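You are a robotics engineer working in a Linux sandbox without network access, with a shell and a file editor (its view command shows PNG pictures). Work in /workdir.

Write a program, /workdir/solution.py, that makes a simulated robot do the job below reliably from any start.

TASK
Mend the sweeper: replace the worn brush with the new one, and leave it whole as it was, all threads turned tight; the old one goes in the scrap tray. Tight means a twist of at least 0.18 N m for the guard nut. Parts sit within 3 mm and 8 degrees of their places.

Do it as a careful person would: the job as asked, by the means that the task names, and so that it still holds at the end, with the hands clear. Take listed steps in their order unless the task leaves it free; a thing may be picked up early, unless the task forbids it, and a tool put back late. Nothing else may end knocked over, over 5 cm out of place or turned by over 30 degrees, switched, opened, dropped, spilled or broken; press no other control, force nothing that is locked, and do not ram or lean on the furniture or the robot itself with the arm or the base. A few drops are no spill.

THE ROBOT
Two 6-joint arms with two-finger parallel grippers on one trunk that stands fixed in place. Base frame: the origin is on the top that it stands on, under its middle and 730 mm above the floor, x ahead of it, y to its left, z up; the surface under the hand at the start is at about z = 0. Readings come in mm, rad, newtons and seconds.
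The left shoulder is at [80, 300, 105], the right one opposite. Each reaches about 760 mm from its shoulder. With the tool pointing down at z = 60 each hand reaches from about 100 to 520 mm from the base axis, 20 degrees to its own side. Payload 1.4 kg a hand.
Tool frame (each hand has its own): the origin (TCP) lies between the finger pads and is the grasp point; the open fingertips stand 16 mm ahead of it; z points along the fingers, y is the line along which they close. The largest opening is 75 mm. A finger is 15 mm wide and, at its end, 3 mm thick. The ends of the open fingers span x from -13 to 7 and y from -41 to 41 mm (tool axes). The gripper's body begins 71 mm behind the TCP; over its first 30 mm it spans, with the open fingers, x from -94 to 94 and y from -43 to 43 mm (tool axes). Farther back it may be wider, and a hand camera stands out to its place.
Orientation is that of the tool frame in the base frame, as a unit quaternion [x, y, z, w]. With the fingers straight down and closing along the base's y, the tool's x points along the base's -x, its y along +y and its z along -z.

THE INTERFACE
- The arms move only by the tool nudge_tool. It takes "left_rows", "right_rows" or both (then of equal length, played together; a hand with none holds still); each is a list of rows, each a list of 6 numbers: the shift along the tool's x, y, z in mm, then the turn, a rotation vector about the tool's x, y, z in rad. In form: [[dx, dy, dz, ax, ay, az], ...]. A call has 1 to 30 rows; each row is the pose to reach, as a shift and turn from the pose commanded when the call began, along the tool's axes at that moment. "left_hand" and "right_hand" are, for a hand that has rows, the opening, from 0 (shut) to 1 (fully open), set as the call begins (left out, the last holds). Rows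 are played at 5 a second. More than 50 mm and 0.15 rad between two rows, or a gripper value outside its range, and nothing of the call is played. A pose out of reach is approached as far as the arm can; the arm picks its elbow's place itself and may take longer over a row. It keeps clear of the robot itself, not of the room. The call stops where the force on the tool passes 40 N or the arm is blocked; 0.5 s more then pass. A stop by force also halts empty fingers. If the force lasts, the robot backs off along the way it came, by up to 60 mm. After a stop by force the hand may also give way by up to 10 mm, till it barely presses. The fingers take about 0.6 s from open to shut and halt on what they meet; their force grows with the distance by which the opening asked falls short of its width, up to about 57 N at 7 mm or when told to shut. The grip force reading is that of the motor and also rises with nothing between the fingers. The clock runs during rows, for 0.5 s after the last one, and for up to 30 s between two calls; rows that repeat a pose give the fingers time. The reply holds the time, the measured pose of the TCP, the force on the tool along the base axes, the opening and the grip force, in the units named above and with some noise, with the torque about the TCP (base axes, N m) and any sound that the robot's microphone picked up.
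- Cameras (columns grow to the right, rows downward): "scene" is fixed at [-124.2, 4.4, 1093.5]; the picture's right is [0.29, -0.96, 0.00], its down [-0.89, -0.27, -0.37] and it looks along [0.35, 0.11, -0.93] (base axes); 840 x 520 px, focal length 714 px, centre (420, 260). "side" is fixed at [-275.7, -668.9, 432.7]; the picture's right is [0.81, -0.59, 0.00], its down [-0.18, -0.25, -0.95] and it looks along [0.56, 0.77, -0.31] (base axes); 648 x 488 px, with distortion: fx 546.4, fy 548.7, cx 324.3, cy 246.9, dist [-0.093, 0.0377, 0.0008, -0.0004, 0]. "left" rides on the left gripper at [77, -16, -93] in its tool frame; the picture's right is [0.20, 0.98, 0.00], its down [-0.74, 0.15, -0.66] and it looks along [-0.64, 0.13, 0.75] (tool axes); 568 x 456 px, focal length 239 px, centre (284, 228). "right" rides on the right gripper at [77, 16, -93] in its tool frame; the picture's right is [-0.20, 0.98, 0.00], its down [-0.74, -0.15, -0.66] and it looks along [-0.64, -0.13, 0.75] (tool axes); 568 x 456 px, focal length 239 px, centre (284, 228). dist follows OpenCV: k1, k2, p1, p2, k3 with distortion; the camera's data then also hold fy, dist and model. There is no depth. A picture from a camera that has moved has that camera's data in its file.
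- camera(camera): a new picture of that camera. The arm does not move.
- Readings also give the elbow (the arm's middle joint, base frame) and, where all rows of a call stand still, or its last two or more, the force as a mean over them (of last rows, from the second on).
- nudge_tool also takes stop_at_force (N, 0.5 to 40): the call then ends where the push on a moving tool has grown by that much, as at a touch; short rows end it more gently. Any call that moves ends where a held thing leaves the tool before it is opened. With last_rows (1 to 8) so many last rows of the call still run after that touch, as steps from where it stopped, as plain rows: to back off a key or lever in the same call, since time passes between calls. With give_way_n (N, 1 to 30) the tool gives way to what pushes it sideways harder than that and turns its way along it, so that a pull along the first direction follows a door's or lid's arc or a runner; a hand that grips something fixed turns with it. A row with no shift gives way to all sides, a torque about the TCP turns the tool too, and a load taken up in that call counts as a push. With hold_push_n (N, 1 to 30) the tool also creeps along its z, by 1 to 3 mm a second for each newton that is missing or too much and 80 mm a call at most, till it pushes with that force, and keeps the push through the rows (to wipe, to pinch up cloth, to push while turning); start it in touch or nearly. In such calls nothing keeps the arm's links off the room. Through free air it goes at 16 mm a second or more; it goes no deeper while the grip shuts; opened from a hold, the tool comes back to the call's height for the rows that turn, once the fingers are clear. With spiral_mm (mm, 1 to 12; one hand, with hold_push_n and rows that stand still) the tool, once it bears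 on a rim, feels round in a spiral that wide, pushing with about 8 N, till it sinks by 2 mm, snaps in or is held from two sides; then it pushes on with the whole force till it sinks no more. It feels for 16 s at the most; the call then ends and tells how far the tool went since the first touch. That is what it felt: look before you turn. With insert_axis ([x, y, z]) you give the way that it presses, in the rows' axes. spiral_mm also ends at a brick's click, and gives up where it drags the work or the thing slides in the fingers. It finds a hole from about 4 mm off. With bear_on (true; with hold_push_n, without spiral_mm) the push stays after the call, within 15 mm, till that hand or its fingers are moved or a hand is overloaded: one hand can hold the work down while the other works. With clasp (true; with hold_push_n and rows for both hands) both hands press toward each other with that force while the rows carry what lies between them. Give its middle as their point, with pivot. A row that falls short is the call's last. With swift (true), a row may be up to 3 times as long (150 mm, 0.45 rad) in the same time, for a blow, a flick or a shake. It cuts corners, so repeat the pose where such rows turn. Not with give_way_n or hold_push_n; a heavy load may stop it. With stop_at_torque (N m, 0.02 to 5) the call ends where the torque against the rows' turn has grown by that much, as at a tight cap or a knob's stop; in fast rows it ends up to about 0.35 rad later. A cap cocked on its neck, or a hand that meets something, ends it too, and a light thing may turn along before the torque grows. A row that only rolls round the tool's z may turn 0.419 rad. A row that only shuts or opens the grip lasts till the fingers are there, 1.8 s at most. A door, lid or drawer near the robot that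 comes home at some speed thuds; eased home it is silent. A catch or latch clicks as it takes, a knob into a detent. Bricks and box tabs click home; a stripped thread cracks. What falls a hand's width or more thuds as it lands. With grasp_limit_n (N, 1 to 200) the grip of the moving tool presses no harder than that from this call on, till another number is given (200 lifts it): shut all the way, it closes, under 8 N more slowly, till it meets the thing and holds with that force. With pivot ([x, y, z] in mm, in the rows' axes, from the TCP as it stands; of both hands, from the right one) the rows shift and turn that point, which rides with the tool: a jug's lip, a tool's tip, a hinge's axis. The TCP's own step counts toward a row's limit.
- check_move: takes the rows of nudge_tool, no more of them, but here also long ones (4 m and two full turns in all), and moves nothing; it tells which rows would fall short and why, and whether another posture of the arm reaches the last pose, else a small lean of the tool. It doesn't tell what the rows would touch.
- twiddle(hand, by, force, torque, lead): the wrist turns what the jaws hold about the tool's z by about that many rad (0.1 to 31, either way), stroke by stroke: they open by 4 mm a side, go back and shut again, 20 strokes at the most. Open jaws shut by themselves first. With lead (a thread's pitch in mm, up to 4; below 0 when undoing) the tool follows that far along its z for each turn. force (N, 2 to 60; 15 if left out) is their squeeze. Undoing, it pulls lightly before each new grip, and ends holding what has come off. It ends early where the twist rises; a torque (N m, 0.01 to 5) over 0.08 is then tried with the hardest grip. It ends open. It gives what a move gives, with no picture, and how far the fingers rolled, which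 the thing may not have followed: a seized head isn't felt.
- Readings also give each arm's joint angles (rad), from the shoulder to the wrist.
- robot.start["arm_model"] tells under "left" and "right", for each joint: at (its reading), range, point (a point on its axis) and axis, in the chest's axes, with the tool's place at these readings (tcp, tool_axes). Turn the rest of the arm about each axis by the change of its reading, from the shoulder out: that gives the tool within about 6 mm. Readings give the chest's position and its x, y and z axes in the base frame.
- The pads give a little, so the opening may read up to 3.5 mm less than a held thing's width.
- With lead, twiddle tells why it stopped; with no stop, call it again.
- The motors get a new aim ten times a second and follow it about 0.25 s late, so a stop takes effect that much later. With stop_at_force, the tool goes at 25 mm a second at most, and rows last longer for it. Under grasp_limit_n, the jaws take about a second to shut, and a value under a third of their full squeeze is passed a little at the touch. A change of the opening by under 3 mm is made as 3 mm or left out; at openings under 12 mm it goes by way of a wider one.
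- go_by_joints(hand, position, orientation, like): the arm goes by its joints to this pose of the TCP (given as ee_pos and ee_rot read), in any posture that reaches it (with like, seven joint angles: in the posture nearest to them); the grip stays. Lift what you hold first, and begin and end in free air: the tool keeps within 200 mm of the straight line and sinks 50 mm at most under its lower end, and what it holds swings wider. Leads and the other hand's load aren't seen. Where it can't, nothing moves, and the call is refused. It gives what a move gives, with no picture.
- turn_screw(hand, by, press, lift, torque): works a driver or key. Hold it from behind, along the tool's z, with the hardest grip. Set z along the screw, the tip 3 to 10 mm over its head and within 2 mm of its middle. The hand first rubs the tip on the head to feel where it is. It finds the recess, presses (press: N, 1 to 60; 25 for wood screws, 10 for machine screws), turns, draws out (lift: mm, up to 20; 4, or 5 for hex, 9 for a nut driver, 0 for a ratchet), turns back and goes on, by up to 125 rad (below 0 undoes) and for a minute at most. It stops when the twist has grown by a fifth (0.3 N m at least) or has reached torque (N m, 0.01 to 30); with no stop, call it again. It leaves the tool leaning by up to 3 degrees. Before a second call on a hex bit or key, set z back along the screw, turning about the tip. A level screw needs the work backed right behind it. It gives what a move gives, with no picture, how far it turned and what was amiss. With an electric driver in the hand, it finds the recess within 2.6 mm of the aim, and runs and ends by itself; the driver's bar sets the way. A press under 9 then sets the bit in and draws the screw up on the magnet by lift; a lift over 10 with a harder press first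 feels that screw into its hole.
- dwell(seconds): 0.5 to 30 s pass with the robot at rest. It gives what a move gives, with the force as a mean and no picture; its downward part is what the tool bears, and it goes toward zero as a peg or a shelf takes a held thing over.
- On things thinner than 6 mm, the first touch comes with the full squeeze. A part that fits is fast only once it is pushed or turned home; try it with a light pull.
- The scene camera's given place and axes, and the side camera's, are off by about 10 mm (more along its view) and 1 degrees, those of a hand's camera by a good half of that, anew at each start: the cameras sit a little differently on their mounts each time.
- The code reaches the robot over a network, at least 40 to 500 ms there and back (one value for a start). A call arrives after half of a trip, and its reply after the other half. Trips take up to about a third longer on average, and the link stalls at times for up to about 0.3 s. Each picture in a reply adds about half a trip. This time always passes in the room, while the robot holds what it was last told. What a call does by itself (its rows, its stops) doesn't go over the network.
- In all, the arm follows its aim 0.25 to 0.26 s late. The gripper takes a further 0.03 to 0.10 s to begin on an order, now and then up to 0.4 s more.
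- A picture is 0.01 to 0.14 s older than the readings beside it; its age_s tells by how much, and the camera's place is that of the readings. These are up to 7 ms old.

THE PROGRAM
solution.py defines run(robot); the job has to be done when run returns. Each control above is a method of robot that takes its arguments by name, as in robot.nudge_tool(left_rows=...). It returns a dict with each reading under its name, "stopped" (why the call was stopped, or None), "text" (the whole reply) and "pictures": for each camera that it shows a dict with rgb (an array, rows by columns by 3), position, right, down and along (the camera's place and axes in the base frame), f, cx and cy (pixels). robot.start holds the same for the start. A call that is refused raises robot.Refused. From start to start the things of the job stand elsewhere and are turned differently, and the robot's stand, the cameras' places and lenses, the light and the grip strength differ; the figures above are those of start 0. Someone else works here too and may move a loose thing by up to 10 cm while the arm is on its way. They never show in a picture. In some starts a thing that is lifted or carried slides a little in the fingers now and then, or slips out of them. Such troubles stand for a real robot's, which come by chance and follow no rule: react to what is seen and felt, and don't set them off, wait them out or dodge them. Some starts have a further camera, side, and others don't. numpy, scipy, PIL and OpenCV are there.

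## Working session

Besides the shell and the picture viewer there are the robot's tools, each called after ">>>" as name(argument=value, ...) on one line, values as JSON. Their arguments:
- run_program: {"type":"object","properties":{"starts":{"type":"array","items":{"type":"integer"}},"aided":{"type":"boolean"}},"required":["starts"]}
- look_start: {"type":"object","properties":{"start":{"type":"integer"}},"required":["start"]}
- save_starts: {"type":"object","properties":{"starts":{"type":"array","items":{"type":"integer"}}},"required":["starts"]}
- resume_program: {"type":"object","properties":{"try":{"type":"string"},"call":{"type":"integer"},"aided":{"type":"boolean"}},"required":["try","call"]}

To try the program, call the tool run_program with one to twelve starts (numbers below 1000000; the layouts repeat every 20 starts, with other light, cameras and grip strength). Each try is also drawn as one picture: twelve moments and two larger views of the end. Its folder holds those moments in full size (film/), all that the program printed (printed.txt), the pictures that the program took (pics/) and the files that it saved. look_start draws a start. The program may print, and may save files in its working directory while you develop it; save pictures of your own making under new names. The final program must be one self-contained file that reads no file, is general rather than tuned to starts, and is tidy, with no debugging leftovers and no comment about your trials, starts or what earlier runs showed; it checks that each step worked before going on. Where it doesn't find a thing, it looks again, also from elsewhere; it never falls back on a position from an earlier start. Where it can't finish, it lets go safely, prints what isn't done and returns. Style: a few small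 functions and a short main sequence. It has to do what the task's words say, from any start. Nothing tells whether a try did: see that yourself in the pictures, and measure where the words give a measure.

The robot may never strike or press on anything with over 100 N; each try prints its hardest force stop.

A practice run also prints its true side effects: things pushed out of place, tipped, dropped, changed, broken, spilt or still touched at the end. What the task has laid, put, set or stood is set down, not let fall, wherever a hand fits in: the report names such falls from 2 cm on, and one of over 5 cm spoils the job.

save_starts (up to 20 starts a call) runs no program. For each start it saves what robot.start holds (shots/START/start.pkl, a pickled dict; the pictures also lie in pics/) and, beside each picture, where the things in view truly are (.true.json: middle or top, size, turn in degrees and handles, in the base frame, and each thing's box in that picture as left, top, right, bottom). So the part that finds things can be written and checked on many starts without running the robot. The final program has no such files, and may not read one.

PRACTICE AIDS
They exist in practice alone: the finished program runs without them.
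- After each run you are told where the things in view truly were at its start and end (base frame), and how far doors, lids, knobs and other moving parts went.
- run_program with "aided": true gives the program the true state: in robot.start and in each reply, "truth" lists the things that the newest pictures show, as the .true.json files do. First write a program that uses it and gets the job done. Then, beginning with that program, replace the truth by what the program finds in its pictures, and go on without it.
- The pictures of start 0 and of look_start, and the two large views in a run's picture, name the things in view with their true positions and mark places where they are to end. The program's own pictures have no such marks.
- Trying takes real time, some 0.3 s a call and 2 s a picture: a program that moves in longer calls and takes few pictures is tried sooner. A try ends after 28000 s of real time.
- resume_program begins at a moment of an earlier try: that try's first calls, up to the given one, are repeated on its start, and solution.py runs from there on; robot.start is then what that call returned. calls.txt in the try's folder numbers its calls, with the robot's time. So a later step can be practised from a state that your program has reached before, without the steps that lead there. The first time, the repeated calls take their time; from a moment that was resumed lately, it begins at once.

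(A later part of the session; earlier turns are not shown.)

```bash
cd /workdir && wc -l src/*.py && cat dev/mk.sh dev/final.sh && cat src/10_geom.py src/20_fit.py
```

```text
   53 src/10_geom.py
  214 src/20_fit.py
   80 src/30_shapes.py
  194 src/40_arm.py
  240 src/50_bench.py
  334 src/60_moves.py
  121 src/70_nuts.py
   98 src/80_job.py
 1334 total
#!/bin/bash
cd /workdir; cat src/[0-8]*.py "$@" dev/hook.py > solution.py; python3 -m pyflakes solution.py 2>/dev/null | grep -v redefinition; python3 -c "import ast;ast.parse(open('solution.py').read())"
#!/bin/bash
cd /workdir; cat src/[0-8]*.py | grep -v '#D$' > solution.py; python3 dev/undef.py; python3 -c "import ast;ast.parse(open('solution.py').read())"; wc solution.py
from itertools import product

import cv2
import numpy as np
from scipy.ndimage import map_coordinates
from scipy.spatial.transform import Rotation

inv, norm = np.linalg.inv, np.linalg.norm
X, Y, Z = np.eye(3)


# ---------------------------------------------------------------- poses (4 x 4 matrices, mm)

def pose(position=(0, 0, 0), turn=(0, 0, 0)):
    T = np.eye(4)
    T[:3, :3] = cv2.Rodrigues(np.array(turn, float))[0]
    T[:3, 3] = position
    return T


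def frame(position, axes):
    return pose(position, Rotation.from_matrix(axes).as_rotvec())


def turn_of(T):
    return Rotation.from_matrix(T[:3, :3]).as_rotvec()


def yaw_of(T):
    return np.arctan2(-T[0, 1], T[1, 1])


def upright(T):
    return pose(T[:3, 3], yaw_of(T) * Z)


def place(T, points):
    return np.asarray(points, float) @ T[:3, :3].T + T[:3, 3]


def above(T, height):
    return pose(height * Z) @ T


def apart(A, B):
    """The distance between two poses as seen from above."""
    return norm((A - B)[:2, 3])


def unit(v):
    return v / np.maximum(norm(v, axis=-1, keepdims=True), 1e-9)


# ---------------------------------------------------------------- outlines and their fit to a picture
# An outline is an array of rows: point (3), tangent (3), colour channel, sign.  With sign +1 the
# channel is higher to the left of the tangent, as the camera sees it.  ANY takes every change of colour.

GREY, WARM, GREEN, RED, ANY = range(5)
CHANNELS = np.float32([[0.33, 0.33, 0.33], [0.7, 0, -0.7], [-0.7, 1, -0.3], [0.7, -0.7, 0], [0.33, 0.33, 0.33]])


def stroke(a, b, channel, sign=1, gap=3.0, trim=1.5):
    a, b = np.array(a, float), np.array(b, float)
    length = norm(b - a)
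    n = max(2, int(length / gap))
    along = np.linspace(min(trim, length / 3), length - min(trim, length / 3), n)[:, None]
    tangent = (b - a) / length
    return np.hstack([a + along * tangent, np.tile([*tangent, channel, sign], (n, 1))])


def corners(x, y, z, half_x, half_y):
    return np.array([[x + i * half_x, y + j * half_y, z] for i, j in ((1, -1), (1, 1), (-1, 1), (-1, -1))], float)


def loop(points, channel, sign=1, gap=3.0):
    return np.vstack([stroke(a, b, channel, sign, gap) for a, b in zip(points, np.roll(points, -1, 0))])


def ring(centre, radius, channel, sign, n):
    a = (np.arange(n) + 0.5) * 2 * np.pi / n
    c, s, o = np.cos(a), np.sin(a), np.zeros(n)
    return np.c_[centre + radius * np.c_[c, s, o], -s, c, o, o + channel, o + sign]


def cylinder(eye, radius, low, high, channel, sign, lid=False):
    """The outline of what shows of a cylinder's side, about z; with lid, together with its top."""
    bearing, half = np.arctan2(eye[1], eye[0]), np.arccos(min(radius / norm(eye[:2]), 1))
    rows = []
    for end, z in ((-1, low), (1, high)):
        foot = radius * np.array([np.cos(bearing + end * half), np.sin(bearing + end * half), 0])
        behind = lid and end > 0
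        rim = ring(z * Z, radius, channel, sign * (1 if behind else -end), 48)
        rows += [stroke(foot + low * Z, foot + high * Z, channel, sign * end),
                 rim[(rim[:, :2] @ eye[:2] > radius ** 2) != behind]]
    return np.vstack(rows)


def moved(T, outline):
    return np.c_[place(T, outline[:, :3]), outline[:, 3:6] @ T[:3, :3].T, outline[:, 6:]]


class View:
    """One picture; `eye` is the camera's pose, `hidden` marks the pixels that the hand covers."""

    def __init__(self, picture):
        self.rgb = picture["rgb"]
        self.f, self.centre = picture["f"], np.array([picture["cx"], picture["cy"]])
        self.eye = frame(picture["position"], np.c_[picture["right"], picture["down"], picture["along"]])
        self.smooth = cv2.GaussianBlur(self.rgb.astype(np.float32), (0, 0), 0.6)
        self.hidden, self.white = np.zeros(self.rgb.shape[:2], np.uint8), np.ones(3)

    def pixels(self, in_camera):
        return in_camera[..., :2] / np.maximum(in_camera[..., 2:], 1.0) * self.f + self.centre

    def project(self, points):
        return self.pixels(place(inv(self.eye), points))

    def cover(self, hulls):
        mask = np.zeros_like(self.hidden)
        for hull in hulls:
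            if place(inv(self.eye), hull)[:, 2].max() > 20:
                at = np.clip(self.project(hull), -3000, 3000).round().astype(np.int32)
                cv2.fillConvexPoly(mask, cv2.convexHull(at), 1)
        return cv2.dilate(mask, np.ones((7, 7), np.uint8))

    def shows(self, pixels):
        h, w = self.hidden.shape
        u, v = np.clip(pixels[..., 0], 0, w - 1).astype(int), np.clip(pixels[..., 1], 0, h - 1).astype(int)
        return (u > 2) & (u < w - 3) & (v > 2) & (v < h - 3) & (self.hidden[v, u] == 0)

    def colours(self, pixels):
        at = [pixels[..., 1] - 0.5, pixels[..., 0] - 0.5]
        return np.stack([map_coordinates(self.smooth[..., c], at, order=1, mode="nearest") for c in range(3)], -1)

    def sample(self, points):
        """The colours at these points, and which of them show."""
        pixels = self.project(points)
        return self.colours(pixels) + 4, self.shows(pixels) & (place(inv(self.eye), points)[..., 2] > 20)

    def tinted(self, tint, points):
        colours, seen = self.sample(points)
        levels = colours / self.white / np.percentile(self.smooth[..., 1], 85)
        return tint(*np.moveaxis(levels, -1, 0)) & seen, seen

    def trace(self, outline):
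        """Pixels and uphill normals of an outline that is given in the camera's frame."""
        at = self.pixels(outline[:, :3])
        tangent = unit(self.pixels(outline[:, :3] + 0.1 * outline[:, 3:6]) - at)
        return at, tangent[:, ::-1] * [1, -1] * outline[:, 7:]

    def edges(self, at, normal, channel, reach):
        """The steepest rise along each normal: its offset in pixels and its contrast."""
        steps = np.arange(-reach - 1.5, reach + 1.6, 0.5)
        side = normal[:, None, None, ::-1] * [1, -1] * np.array([-1, 0, 1])[:, None]
        profile = self.colours(at[:, None, None] + steps[:, None, None] * normal[:, None, None] + side).mean(2)
        change, steps, channel = profile[:, 4:] - profile[:, :-4], steps[2:-2], channel.astype(int)[:, None]
        rise = np.where(channel == ANY, 0.4 * norm(change, axis=2), (change * CHANNELS[channel]).sum(2))
        rows, i = np.arange(len(at)), np.argmax(rise * (1 - 0.4 * (steps / (reach + 0.5)) ** 2), 1)
        i = np.clip(i, 1, len(steps) - 2)
        a, b, c = rise[rows, i - 1], rise[rows, i], rise[rows, i + 1]
        offset = steps[i] + 0.5 * np.clip(0.5 * (a - c) / np.minimum(a - 2 * b + c, -1e-6), -1, 1)
        return offset, b / (self.colours(at).mean(1) + 20)


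class Fit:
    """Fits the pose of a shape near a guess.  `shape(eye)` gives its outline as seen from that point of
    its own frame; `slack` is the guess's uncertainty along and about the shape's axes."""

    def __init__(self, view, shape, guess, slack, reaches=(6, 4, 2.5, 2), shift=None):
        self.view, self.shape, self.guess, self.slack = view, shape, guess, np.array(slack, float)
        self.x = np.zeros(6)
        for reach in reaches:
            self.refine(reach, shift)
            shift = None
        self.pose = self.pose_at(self.x)

    def pose_at(self, x):
        return self.guess @ pose(x[:3] * self.slack[:3], x[3:] * self.slack[3:])

    def refine(self, reach, shift):
        view, to_camera = self.view, inv(self.view.eye)
        T = to_camera @ self.pose_at(self.x)
        outline = self.shape(inv(T)[:3, 3])
        at, normal = view.trace(moved(T, outline))
        if shift is not None:
            at = shift(at)
        seen = view.shows(at) & (place(T, outline[:, :3])[:, 2] > 20)
        outline, at, normal = outline[seen], at[seen], normal[seen]
        offset, contrast = view.edges(at, normal, outline[:, 6], reach)
        target, trust = at + offset[:, None] * normal, np.clip((contrast - 0.02) / 0.08, 0, 1)

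        def misses(x):
            return ((view.pixels(place(to_camera @ self.pose_at(x), outline[:, :3])) - target) * normal).sum(1)

        for spread in reach * np.array([3 if shift else 0.6, 0.6, 0.3, 0.2]):
            miss = misses(self.x)
            slope = np.array([(misses(self.x + 1e-3 * e) - miss) / 1e-3 for e in np.eye(6)])
            weight = trust / (1 + (miss / spread) ** 2) ** 2 / max(0.6, spread) ** 2
            self.firmness = slope * weight @ slope.T + np.eye(6)
            self.x = self.x - np.linalg.solve(self.firmness, slope * weight @ miss + self.x)
        self.outline, self.miss = outline, misses(self.x)
        self.hits = (abs(self.miss) < 1.0) & (trust > 0.3)
        self.count, self.share = int(self.hits.sum()), self.hits.sum() / max(len(outline), 1)
        self.score = self.count * self.share ** 2


def likely_shifts(view, outline, radius, keep):
    """Shifts, turns and zooms of the picture that lay the outline on edges, the best first."""
    at, normal = view.trace(moved(inv(view.eye), outline))
    near = np.all(abs(at - view.centre) < view.centre + radius, 1)
    at, normal, channel = at[near][::2], normal[near][::2], outline[near, 6][::2].astype(int)
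    if len(at) < 8:
        return []
    soft = np.moveaxis(cv2.GaussianBlur(view.smooth, (0, 0), 1.8) @ CHANNELS.T, 2, 0)
    dv, du = np.array(np.gradient(soft, axis=(1, 2))) / (soft[GREY] + 20) * (view.hidden == 0)
    scale = 0.015 + np.hypot(du, dv)
    pad = ((0, 0), (3 * radius + 40,) * 2, (3 * radius + 40,) * 2)
    du, dv = np.pad(du / scale, pad), np.pad(dv / scale, pad)
    middle, found = at.mean(0), []
    for angle in (-0.07, -0.035, 0, 0.035, 0.07):
        for zoom in (0.94, 0.97, 1, 1.03, 1.06):
            M = zoom * pose(turn=angle * Z)[:2, :2]
            score = 0
            for (u, v), n, c in zip(((at - middle) @ M + middle).astype(int) + pad[1][0], normal, channel):
                window = c, slice(v - radius, v + radius + 1, 2), slice(u - radius, u + radius + 1, 2)
                score = score + np.maximum(n[0] * du[window] + n[1] * dv[window], -1 if c == ANY else 0) ** 2
            v, u = np.unravel_index(np.argmax(score), score.shape)
            found.append((score[v, u], M, middle + 2 * np.array([u, v]) - radius))
    found.sort(key=lambda f: -f[0])
    return [lambda p, M=M, to=to: (p - middle) @ M + to for _, M, to in found[:keep]]


def search(view, shape, guess, slack, radius=40):
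    """A fit from a rough guess."""
    outline = moved(guess, shape(place(inv(guess), view.eye[:3, 3])))
    shifts = [None] + likely_shifts(view, outline, radius, 4)
    return max((Fit(view, shape, guess, slack, (7, 6, 4, 2.5, 2), s) for s in shifts), key=lambda f: f.count)


def grid(half_x, half_y, step):
    x, y = (np.arange(-int(half / step), int(half / step) + 1) * step for half in (half_x, half_y))
    return np.stack(np.meshgrid(x, y, [0]), -1)[:, :, 0]


def mean_under(field, footprint):
    return cv2.filter2D(np.float32(field), -1, np.float32(footprint / footprint.sum()), borderType=cv2.BORDER_CONSTANT)


def spot(view, tint, half, around, radius):
    """Level poses near a point at which a footprint covers pixels of that tint, the best first."""
    step, is_round = float(np.clip(half[0] / 7, 1.5, 6)), half[0] == half[1]
    points, cells = around + grid(*[radius + half[1]] * 2, step), grid(*[norm(half[:2]) + 4 * step] * 2, step)
    tinted, seen = view.tinted(tint, points)
    yaws, scores = [0] if is_round else np.radians(np.arange(-88, 90, 4)), []
    for yaw in yaws:
        local = abs(place(pose(turn=-yaw * Z), cells))
        beyond = norm(local, axis=-1) - half[0] if is_round else (local - half)[..., :2].max(-1)
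        border = (beyond > step) & (beyond < 4 * step)
        scores.append(mean_under(tinted - 0.25 * seen, beyond < 0) - 0.5 * mean_under(tinted, border))
    best, found = np.max(scores, 0) * (norm(points - around, axis=-1) < radius), []
    while best.max() > 0.12 and len(found) < (8 if is_round else 3):
        i = np.unravel_index(np.argmax(best), best.shape)
        found.append(pose(points[i], yaws[np.argmax([score[i] for score in scores])] * Z))
        best[norm(points - points[i], axis=-1) < max(half[1], 20)] = 0
    return found
```

```bash
cd /workdir && cat src/30_shapes.py src/40_arm.py
```

```text
# ---------------------------------------------------------------- shapes
# The sweeper's frame lies on the table under its middle, y along the brush and the label at -x.
# A part has its frame in its centre, with y along its length.

DECK, DECK_RADIUS, STUD, CASTER = 72.0, 162.0, 97.0, (128, 0, 72)
FIXTURES = [(CASTER, (14, 14, 20))] + [
    ((x, s * y, DECK), half) for s in (1, -1) for x, y, half in ((-32, 142, (30, 11, 25)), (0, STUD, (3, 3, 18)))]
FINGER = np.array([[-53.2, 2.3, -36.9], [-7.95, -0.45, 13.3], [3.55, 0.35, 16.0], [4.6, 2.65, 15.5],
                   [4.75, 7.5, -11.9], [4.65, 24.8, -52.9]])
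FINGER_ROOT = np.array([[5, 30, -62], [5, 32, -80], [-60, 32, -80], [-60, 0, -80], [5, 0, -80]])
DECK_MARKS = np.vstack(
    [loop(corners(-100, 0, DECK, 25.2, 45.3), GREY), loop(corners(76.1, 0, DECK, 28.4, 55.6), GREY, -1, 5)]
    + [loop(corners(131.1, s * 42, DECK, 9.6, 9.5), WARM) for s in (1, -1)]
    + [loop(corners(x, s * y, DECK, 4, 8), GREY, -1) for x, y in ((76.2, 128.2), (122.2, 85.1)) for s in (1, -1)]
    + [ring([-100.2, s * 110.3, DECK + 1], 3.9, GREY, 1, 8) for s in (1, -1)])
LABEL = grid(20, 40, 5) + [-100, 0, DECK]
WELL = loop(corners(0, 0, DECK, 29.7, 71.2), GREY, -1)
DECK_RIM = ring([0, 0, DECK - 0.3], DECK_RADIUS + 0.1, GREY, -1, 160)


def deck(eye):
    far_side = ((eye[:2] - DECK_RIM[:, :2]) * DECK_RIM[:, :2]).sum(1) < -10 * DECK_RADIUS
    return np.vstack([DECK_MARKS, DECK_RIM[far_side]])


def slab(eye, half, channel):
    top = corners(0, 0, half[2], *half[:2])
    sides = [(a, b, 2 * half[2] * Z * ((eye - a) @ np.cross(b - a, Z) > 0)) for a, b in zip(top, np.roll(top, -1, 0))]
    return np.vstack([stroke(a - drop, b - drop, channel) for a, b, drop in sides])


def guard_outline(eye):
    return np.vstack([slab(eye, (29, 110, 4.5), WARM), loop(corners(0, 0, 4.5, 17.8, 71.2), WARM, -1)])


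def tray_outline(eye):
    return slab(eye, (55, 115, 15), RED)


def nut_outline(eye):
    return np.vstack([cylinder(eye, 12.6, -5.6, 5.7, GREY, -1, lid=True), ring(6 * Z, 3, GREY, -1, 16)])


def brush_outline(channel, sign=1):
    def outline(eye):
        lying = pose(turn=-np.pi / 2 * X)
        eye = place(inv(lying), eye)
        rows, end, toward = [cylinder(eye, 16, -69, 69, channel, sign)], np.sign(eye[2]), unit(eye[:2])
        if abs(eye[2]) > 76:
            rim, pin = ring(68.3 * end * Z, 14.9, channel, sign * end, 48), ring(68.3 * end * Z, 4.8, channel, -sign * end, 20)
            behind = rim[:, :2] @ toward
            rows += [rim[(behind < 0) & (behind > -13.5)], pin[pin[:, :2] @ toward > 0]]
        return moved(lying, np.vstack(rows))
    return outline


def finger_points(points, width, side):
    return (points + [0, width / 2, 0]) * [1, side, 1]


def fingers(width):
    rows = []
    for side in (-1, 1):
        p = finger_points(FINGER, width, side)
        rows += [stroke(a, b, GREY, side, gap=2.0, trim=1.0) for a, b in zip(p, p[1:])]
    return np.vstack(rows)


def box(half):
    return np.vstack([corners(0, 0, z, *half[:2]) for z in (-half[2], half[2])])


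def hand_hulls(width):
    hulls = [box((42, 70, 15)) + [-18, 0, -86]]
    for side in (-1, 1):
        p = finger_points(np.vstack([FINGER, FINGER_ROOT]), width, side)
        hulls += [p[:5], p[[0, 1, *range(4, len(p))]]]
    return hulls


# ---------------------------------------------------------------- an arm

DOWN = np.diag([-1.0, 1.0, -1.0, 1.0])
ERROR_SPREAD = np.r_[np.radians([1.2, 1.4, 1.4, 1.4, 1.2, 2.5]), 12, 12, 1.5, np.radians(1.5)]
ERROR_DRIFT = np.r_[np.radians([0.25, 0.15, 0.2, 0.2, 0.2, 0.2]), 0.4, 0.4, 0.3, np.radians(0.05)]
MOUNT_SLACK = [5, 5, 8, 0.006, 0.006, 0.008]
WIGGLE = np.outer([1, -0.85, 0.7, -0.6, 0.5, -0.4, 0.3, -0.2, 0.1, 0], np.radians([0.9, 0.9, 1.1, 1.45, 1.8, 1.8]))


class Trouble(Exception):
    """A step didn't work."""


def hand_pose(point, yaw, lean=0.0):
    """Fingers down at that point; lean tips them towards the yaw's direction."""
    return pose(point, yaw * Z) @ pose(turn=-lean * Y) @ DOWN


def step_between(A, B):
    D = inv(A) @ B
    return np.r_[D[:3, 3], turn_of(D)]


class Arm:
    """Goals are true poses.  `error` holds the joints' offsets and the arm's misplacement (x, y, z, yaw),
    learnt from the hand camera's pictures of the sweeper; `aim` is the pose last commanded."""

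    def __init__(self, robot, name):
        self.robot, self.name, self.side = robot, name, 1 if name == "left" else -1
        model, chest = robot.start["arm_model"][name], np.array(robot.start["chest position"])
        self.real = [i for i, axis in enumerate(model["axis"]) if norm(axis) > 0.5]
        self.rest, self.limits, self.axes, self.pivots = (
            np.array(model[key], float)[self.real] for key in ("at", "range", "axis", "point"))
        self.axes, self.pivots = unit(self.axes), self.pivots + chest
        self.rest_pose = frame(model["tcp"] + chest, np.array(model["tool_axes"]).T)
        self.error, self.doubt = np.zeros(10), np.diag(ERROR_SPREAD ** 2)
        self.load, self.held, self.sag = None, None, np.zeros(3)
        self.take(robot.start)
        self.aim = self.reading
        self.mount = self.given_mount = inv(self.reading) @ View(robot.start["pictures"][name]).eye
        self.mount_fits, self.white = [], np.ones(3)

    def take(self, reply):
        get = lambda key: np.array(reply[f"{self.name}_{key}"], float)
        self.reading = pose(get("ee_pos"), Rotation.from_quat(get("ee_rot")).as_rotvec())
        self.joints, self.width = get("joint angles")[self.real], float(get("width"))
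        self.twist, self.squeeze = get("ft_torque")[2], float(get("gripper_force"))
        self.force = get("ft_force")  #D

    def chain(self, joints):
        T, axes, pivots = np.eye(4), [], []
        for axis, pivot, angle in zip(self.axes, self.pivots, joints - self.rest):
            axes.append(T[:3, :3] @ axis)
            pivots.append(place(T, pivot))
            link = pose(turn=axis * angle)
            link[:3, 3] = pivot - link[:3, :3] @ pivot
            T = T @ link
        T = T @ self.rest_pose
        return T, np.hstack([np.cross(axes, T[:3, 3] - pivots), axes]).T

    def stand(self, error=None):
        error = self.error if error is None else error
        return pose(error[6:9], error[9] * Z)

    def true_pose(self, error=None):
        error = self.error if error is None else error
        return self.stand(error) @ self.chain(self.joints + error[:6])[0] @ inv(self.chain(self.joints)[0]) @ self.reading

    def solve(self, goal):
        """Joint readings for a goal, and how far (rad) they are from any limit."""
        goal = inv(self.stand()) @ goal
        joints, way = self.rest.copy(), goal[:3, 3] - self.pivots[0]
        joints[0] += np.arctan2(way[1], way[0]) * self.axes[0, 2]
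        across = inv(self.chain(joints)[0])[:3, :3] @ goal[:3, :3]
        roll = np.arctan2(across[1, 0] - across[0, 1], across[0, 0] + across[1, 1])
        joints[5] += roll * np.sign(self.axes[5] @ self.rest_pose[:3, 2])
        for _ in range(25):
            T, slope = self.chain(joints)
            miss = np.r_[goal[:3, 3] - T[:3, 3], cv2.Rodrigues(goal[:3, :3] @ T[:3, :3].T)[0].ravel()]
            if norm(miss[:3]) + 200 * norm(miss[3:]) < 0.02:
                joints = joints - self.error[:6]
                joints[5] = (joints[5] + np.pi) % (2 * np.pi) - np.pi
                room = np.minimum(joints - self.limits[:, 0], self.limits[:, 1] - joints)
                return joints, min(room.min(), 0.5 * room[2] - 0.1)
            step = np.linalg.solve(slope, miss)
            joints = joints + step * min(1, 0.4 / abs(step).max())
        return joints, -1.0

    def room(self, *goals):
        return min(self.solve(goal)[1] for goal in goals)

    def joints_for(self, goal):
        joints, room = self.solve(goal)
        if room < -0.02:
            raise Trouble(f"the {self.name} arm can't reach {goal[:3, 3].round()}")
        return joints

    def play(self, aims, opening=None, **options):
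        """Plays the aims, in short enough rows; tells whether a stop that was asked for ended them."""
        path, longest = [], 2.9 if options.get("swift") else 0.97
        for A, B in zip([self.aim, *aims], aims):
            step = step_between(A, B)
            n = int(max(norm(step[:3]) / 50, norm(step[3:]) / 0.15) / longest) + 1
            path += [A @ pose(*np.split(step * (i + 1) / n, 2)) for i in range(n)]
        if opening is not None:
            options[f"{self.name}_hand"] = float(np.clip(opening / 75, 0, 1))
        for i in range(0, len(path), 30):
            options[f"{self.name}_rows"] = [step_between(self.aim, aim).tolist() for aim in path[i:i + 30]]
            reply = self.robot.nudge_tool(**options)
            self.take(reply)
            fell_short = "out of reach" in reply["text"]
            self.aim = self.reading if reply["stopped"] or fell_short else path[i:i + 30][-1]
            if self.load and (self.width < self.load.width - 4.5 or "left the tool" in str(reply["stopped"])):
                raise self.unload().lost("slipped out")
            if fell_short:
                raise Trouble(f"the {self.name} arm came to the end of its reach")
            if reply["stopped"] and not {"stop_at_force", "stop_at_torque"} & set(options):
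                raise Trouble(f"the {self.name} arm {reply['stopped']}")
            if reply["stopped"]:
                return True
        return False

    def unload(self):
        part, self.load, self.sag = self.load, None, np.zeros(3)
        part.pose = upright(self.true_pose() @ self.held)
        return part

    def aim_for(self, joints):
        return pose(self.sag) @ self.chain(joints)[0]

    def follow(self, goals, opening=None, **options):
        return self.play([self.aim_for(self.joints_for(goal)) for goal in goals], opening, **options)

    def go(self, goal, opening=None, pace=20.0, shake=0.0, wiggle=0.0, **options):
        """Goes by the joints at that pace (mm a row).  A shake on the way and a fading wiggle at the end
        free them of their friction."""
        joints, here = self.joints_for(goal), pose(-self.sag) @ self.aim
        end = self.chain(joints)[0]
        start = self.joints + np.linalg.solve(self.chain(self.joints)[1], np.r_[
            here[:3, 3] - self.reading[:3, 3], turn_of(here @ inv(self.reading))])
        n = int(max(norm(end[:3, 3] - here[:3, 3]), abs(joints - start).max() * 220) / pace) + 1
        aims = [self.aim_for(start + (joints - start) * i / n + shake * WIGGLE[0] * (-1) ** (n + 1 - i)) for i in range(1, n + 1)]
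        for aim, level in zip(aims, np.linspace(here[2, 3], end[2, 3], n + 1)[1:] * (not shake)):
            aim[2, 3] = max(aim[2, 3], level)
        if wiggle:
            aims += [self.aim_for(joints + wiggle * row) for row in WIGGLE]
        return self.play(aims, opening, **options)

    def settle(self, goal):
        self.go(goal, pace=8, wiggle=1.0)
        self.note_sag()

    def note_sag(self):
        """Notes how far the arm, at rest in free air, hangs off its aim."""
        dbg('  settle', (self.aim - self.reading)[:3, 3].round(1), self.sag.round(1))  #D
        self.sag = self.sag + 0.6 * (np.clip((self.aim - self.reading)[:3, 3], -8, 8) - self.sag)

    def grip(self, opening):
        self.play([self.aim] * 4, opening)

    def shot(self):
        return self.robot.camera(camera=self.name)["pictures"][self.name]

    def situate(self, view):
        view.tool, view.white = self.true_pose(), self.white
        view.eye = view.tool @ self.mount
        view.hidden = view.cover([place(view.tool, hull) for hull in hand_hulls(self.width)])
        return view

    def calibrate_camera(self, picture):
        """Finds the camera's true place on the hand from the outline of the fingers."""
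        view, outline = View(picture), moved(inv(self.given_mount), fingers(self.width))
        fit = search(view, lambda eye: outline, view.eye, MOUNT_SLACK, 30)
        dbg('mount', self.name, fit.count, round(fit.share, 2), (fit.x * MOUNT_SLACK)[:3].round(1))  #D
        if fit.share > 0.6:
            self.mount_fits.append(fit)
            fits = self.mount_fits
            x = np.linalg.solve(sum(f.firmness for f in fits), sum(f.firmness @ f.x for f in fits)) * MOUNT_SLACK
            self.mount = self.given_mount @ inv(pose(x[:3], x[3:]))

    def learn(self, fit):
        """Updates the arm's error from a fit of a thing that is known to stand at the fit's guess."""
        def seen_at(error):
            return step_between(fit.guess, fit.view.tool @ inv(self.true_pose(error)) @ fit.guess) / fit.slack

        here = seen_at(self.error)
        slope = np.array([(seen_at(self.error + 1e-3 * spread * e) - here) / (1e-3 * spread)
                          for spread, e in zip(ERROR_SPREAD, np.eye(10))]).T
        doubt = self.doubt + np.diag(ERROR_DRIFT ** 2)
        gain = doubt @ slope.T @ inv(slope @ doubt @ slope.T + 4 * inv(fit.firmness))
        self.error = self.error + gain @ (fit.x - here)
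        self.doubt = doubt - gain @ slope @ doubt
```

```bash
cd /workdir && cat src/50_bench.py
```

```text
# ---------------------------------------------------------------- the things, and where they are

SLIDES = [(y, tilt) for y in (-12, -6, 0, 6, 12) for tilt in (-0.12, 0, 0.12)]
FLIP, UPRIGHT = pose(turn=np.pi * Z), np.cos(np.radians(8))


def orange(r, g, b):
    return (r > 1.4 * g) & (g > 1.35 * b)


def red(r, g, b):
    return (r > 1.6 * g) & (g < 1.35 * b)


def green(r, g, b):
    return (g > 1.2 * r) & (g > 1.12 * b)


def brown(r, g, b):
    return (r > 1.1 * b) & (r < 1.4 * g) & (r > g) & (g > 0.17) & (g < 0.65)


def black(r, g, b):
    return 150 * g < 0.8 * cv2.medianBlur(np.uint8(np.minimum(150 * g, 255)), 41)


class Part:
    """A thing to be handled.  `home` is its place in the sweeper's frame and `berth` where it waits there;
    `turns` leave it looking the same, and `tilts` are ways in which it may lie askew.  It is gripped at one of
    `alongs` from its middle, with the fingertips at the height `tip`; the fingers then read `width`, and they
    come and go at `opening`.  `decoys` are places where it was sought in vain, `snags` where the fingers caught."""

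    home, berth, turns, tilts, alongs = None, None, [pose()], [], [0]

    def __init__(self, name):
        self.name, self.pose, self.origin, self.sure = name, None, None, False
        self.fast, self.leans, self.decoys, self.snags = False, False, [], []
        self.is_round, self.rolls = self.half[0] == self.half[1], self.half[0] == self.half[2]

    def lost(self, why):
        self.sure = False
        return Trouble(f"the {self.name} {why}")

    def hull(self):
        return place(self.pose, box(self.half))

    def ways(self, T):
        """The poses that the hand can take for T."""
        return [T @ turn for turn in self.turns]

    def grip(self, lean, along=0.0):
        """The hand in the part's frame."""
        T = hand_pose((0, 0, 0), np.pi / 2, lean)
        lowest = place(T, FINGER[1:3] * [1, 0, 1])[:, 2].min()
        return pose(np.array([0, along, self.tip]) - [*place(T, [-3, 0, 10])[:2], lowest]) @ T


class Tray(Part):
    half, tint, outline = (55, 115, 15), staticmethod(red), staticmethod(tray_outline)


class Guard(Part):
    half, tint, outline = (29, 110, 4.5), staticmethod(orange), staticmethod(guard_outline)
    home, berth, tilts, alongs = (0, 0, DECK + 4.5), (-66, 0, DECK + 4.5), [0.3 * Y, -0.3 * Y], [0, 80, -80]
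    tip, width, opening = -3, 56.5, 75


class Nut(Part):
    """`height` is how far up its stud it has been turned."""

    half, tint, outline = (13, 13, 6), staticmethod(black), staticmethod(nut_outline)
    tilts = [0.5 * pose(turn=angle * Z)[:3, 0] for angle in np.radians(np.arange(0, 360, 60))]
    tip, width, opening = -3.5, 24.4, 44

    def __init__(self, arm):
        super().__init__(f"{arm.name} nut")
        self.home, self.berth = (0, arm.side * STUD, DECK + 15), (-127, arm.side * 60, DECK + 6)
        self.height, self.fast = 0.0, True

    def ways(self, T):
        """Level, and with the fingers across its lean if it has one."""
        if T[2, 2] > UPRIGHT:
            yaws = yaw_of(T) + np.radians(np.arange(0, 360, 15))
        else:
            yaws = np.arctan2(T[0, 2], -T[1, 2]) + np.radians([0, 15, -15, 180, 195, 165])
        return [pose(T[:3, 3], yaw * Z) for yaw in yaws]


class Brush(Part):
    half, home, tilts, alongs = (17, 70, 17), (0, 0, DECK - 5.3), [0.25 * X, -0.25 * X], [0, -20, 50, -50]
    tip, width, opening = -6, 32.2, 44

    def __init__(self, name, tint, channel, flips):
        super().__init__(name)
        self.tint, self.outline = tint, brush_outline(channel)
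        self.turns = [flip @ pose(turn=roll * Y) for flip in flips for roll in np.radians([0, 8, -8, 16, -16, 26, -26])]


class Bench:
    """The arms and the things.  All poses are in a frame that stays with the sweeper if that slides."""

    def __init__(self, robot):
        self.robot = robot
        self.arms = self.left, self.right = Arm(robot, "left"), Arm(robot, "right")
        self.guard, self.tray, self.nuts = Guard("guard"), Tray("scrap tray"), {arm: Nut(arm) for arm in self.arms}
        self.worn = Brush("worn brush", brown, ANY, [pose(), FLIP])
        self.new = Brush("new brush", green, GREEN, [pose()])
        self.parts = [self.guard, *self.nuts.values(), self.worn, self.new]
        self.sweeper, self.sure, self.busy = None, False, self.left

    def on_sweeper(self, point):
        return self.sweeper @ pose(point)

    def over_deck(self, T):
        return apart(T, self.sweeper) < DECK_RADIUS

    def holder(self, part):
        return next((arm for arm in self.arms if arm.load is part), None)

    def closed(self):
        guard = self.guard
        return guard.pose is None or guard.sure and not self.holder(guard) and apart(guard.pose, self.sweeper) < 4

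    def outline(self, eye):
        if not self.closed():
            return np.vstack([deck(eye), WELL])
        T = pose(self.guard.home) if self.guard.pose is None else inv(self.sweeper) @ self.guard.pose
        return np.vstack([deck(eye), moved(T, guard_outline(place(inv(T), eye)))])

    def spot_sweeper(self, view):
        """Searches a picture for the sweeper, and tells whether it is there; what lies on it goes along."""
        guesses = [] if self.sweeper is None else [self.sweeper]
        if self.closed():
            guards = spot(view, orange, self.guard.half, np.array([360, 0, DECK + 9]), 300)
            guesses += [above(guess, -DECK - 9) for guess in guards]
        fits = [search(view, self.outline, guess, [40, 40, 15, 0.05, 0.05, 0.1], 80 if guess is self.sweeper else 24)
                for guess in guesses]
        fit = max(fits, key=lambda f: f.count, default=None)
        dbg('spot_sweeper', fit and (fit.count, round(fit.share, 2), pv(fit.pose)))  #D
        if not fit or fit.share < 0.45 or fit.count < 100:
            return False
        new = pose(place(fit.pose, DECK * Z) * [1, 1, 0], yaw_of(fit.pose) * Z)
        for part in self.parts:
            if part.pose is not None and self.over_deck(part.pose):
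                part.pose = new @ inv(self.sweeper) @ part.pose
        self.sweeper = new
        return True

    def look(self, arm):
        """A picture from the hand, which also tells where the hand truly is and how its load sits."""
        view = arm.situate(View(arm.shot()))
        if arm.load:
            arm.load.pose = view.tool @ arm.held
        in_the_way = [part for part in self.parts if part.sure and not (part is self.guard and self.closed())]
        view.hidden |= view.cover([part.hull() for part in in_the_way])
        fit = Fit(view, self.outline, self.sweeper, [6, 6, 6, 0.03, 0.03, 0.03], (9, 6, 4, 2.5, 2))
        must_show = len(fit.outline) > 100 and self.over_deck(view.tool)
        if must_show and fit.share < 0.75:
            fit = max(fit, search(view, self.outline, self.sweeper, [15, 15, 15, 0.08, 0.08, 0.08]), key=lambda f: f.count)
        _m = self.sweeper @ inv(fit.pose) @ view.tool; _p = view.tool  #D
        keep(view, arm.name, S=self.sweeper, parts={p.name: p.pose for p in self.parts + [self.tray]}, held=arm.held if arm.load else None, load=arm.load and arm.load.name, closed=self.closed(), width=arm.width)  #D
        dbg('look', len(_LOG) - 1, arm.name[0], fit.count, round(fit.share, 2), 'surprise', (_m[:3, 3] - _p[:3, 3]).round(1), np.degrees(turn_of(_m @ inv(_p))).round(1), 'at', place(inv(self.sweeper), view.tool[:3, 3]).round(1))  #D
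        if fit.count > 70 and fit.share > 0.55:
            arm.learn(fit)
            colours, seen = view.sample(place(fit.pose, LABEL))
            if self.closed() and seen.mean() > 0.7:
                arm.white = np.median(colours[seen] / colours[seen][:, 1:2], 0)
        elif must_show:
            self.sure = False
            raise Trouble("the sweeper wasn't where it had been")
        arm.situate(view)
        _LOG[-1].update(eye=view.eye.copy(), tool=view.tool, hidden=np.packbits(view.hidden))  #D
        if arm.load:
            self.check_load(arm, view)
        return view

    def check_load(self, arm, view):
        part, guess = arm.load, view.tool @ arm.held
        still = Fit(view, part.outline, guess, [0.3, 0.3, 0.2, 0.004, 1e-4, 0.004], (3, 2))
        starts = [guess] + [guess @ pose(y * Y, tilt * X) for y, tilt in SLIDES if still.share < 0.65 and not part.is_round]
        slid = max((Fit(view, part.outline, T, [1, 5, 3, 0.06, 1e-4, 0.02], (10, 7, 5, 3, 2)) for T in starts), key=lambda f: f.count)
        dbg('  load', part.name, still.count, round(still.share, 2), (still.x * still.slack)[:3].round(1), '|', slid.count, pv(inv(guess) @ slid.pose), 'at', pv(inv(self.sweeper) @ upright(guess)))  #D
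        if slid.share > 0.55 and slid.count > (1.25 if part.is_round else 1.08) * still.count:
            arm.held = inv(view.tool) @ slid.pose
            dbg('  SLID')  #D
        part.pose = view.tool @ arm.held
        view.hidden |= view.cover([part.hull()])

    def at_rest(self, part, T):
        """The pose made level and set on what bears the part, if it is nearly so."""
        if part is self.tray:
            return above(upright(T), part.half[2] - T[2, 3])
        levels = np.array([part.home[2], DECK + part.half[2], DECK + 9 + part.half[2]]) - T[2, 3]
        if self.over_deck(T) and abs(T[2, int(part.rolls):2]).max() < 0.07 and abs(levels).min() < 3:
            return above(upright(T), min(levels, key=abs))
        return T

    def refit(self, view, part, guess):
        """The best fit of the part near a guess; on the deck it is first tried at the guess's height and tilt."""
        guess, spin = self.at_rest(part, guess), 1e-4 if part.is_round else 0.08
        firm, loose = [8, 8, 0.5, 0.003, 1e-4, spin], [8, 8, 6, 0.08, 1e-4 if part.rolls else 0.08, spin]
        if part is self.tray:
            loose = [8, 8, 1.5, 0.01, 0.01, spin]
        fit = Fit(view, part.outline, guess, firm if self.over_deck(guess) else loose, (9, 6, 4, 2.5, 2))
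        for tilt in [0 * X, *part.tilts]:
            if fit.share < (0.85 if part.is_round else 0.72) and (fit.share > 0.35 or not tilt.any()):
                other = search(view, part.outline, upright(guess) @ pose(turn=tilt), loose, 24)
                fit = other if other.score > 1.1 * fit.score else fit
        dbg('  refit', part.name, self.convinces(fit, part), fit.count, round(fit.share, 2), pv(inv(guess) @ fit.pose), 'at', pv(inv(self.sweeper) @ fit.pose))  #D
        return fit

    def convinces(self, fit, part):
        """Whether a fit is good enough; it has to be better where the part was sought in vain before."""
        share = fit.share - 0.1 * sum(apart(fit.pose, decoy) < 25 for decoy in part.decoys)
        if part.is_round:
            look_alikes = [nut.pose for nut in self.nuts.values() if nut is not part] + [self.on_sweeper(CASTER)]
            sight, *others = [T[:3, 3] - fit.view.eye[:3, 3] for T in (fit.pose, *look_alikes)]
            needed = 0.6 if self.over_deck(fit.pose) and norm(sight) < 300 else 0.78
            return share > needed and fit.count > 25 and norm(np.cross(others, unit(sight)), axis=1).min() > 17
        tinted, seen = fit.view.tinted(part.tint, place(fit.pose, grid(6, 60, 6)))
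        return fit.count > 40 and (share > 0.45 and tinted.sum() > 0.3 * seen.sum() if part.rolls else share > 0.6)

    def locate(self, view, part):
        """Updates the part's pose from a picture; tells whether it was found."""
        fits = [] if part.pose is None else [self.refit(view, part, part.pose)]
        if not (part.sure and fits[0].share > 0.6 and self.convinces(fits[0], part)):
            guesses = spot(view, part.tint, part.half, view.tool[:3, 3] * [1, 1, 0] + part.half[2] * Z, 270)
            guesses = [guess for guess in guesses if not self.over_deck(guess)]
            if part.home:
                guesses += [self.on_sweeper(part.home)]
                guesses += spot(view, part.tint, part.half, self.sweeper[:3, 3] + (DECK + part.half[2]) * Z, DECK_RADIUS)
            fits += [self.refit(view, part, guess) for guess in guesses]
        fits = [fit for fit in fits if self.convinces(fit, part)]
        part.sure = bool(fits)
        if fits:
            part.pose = max(fits, key=lambda f: f.score).pose
        dbg('  locate', part.name, part.sure and pv(inv(self.sweeper) @ part.pose))  #D
        return part.sure
```

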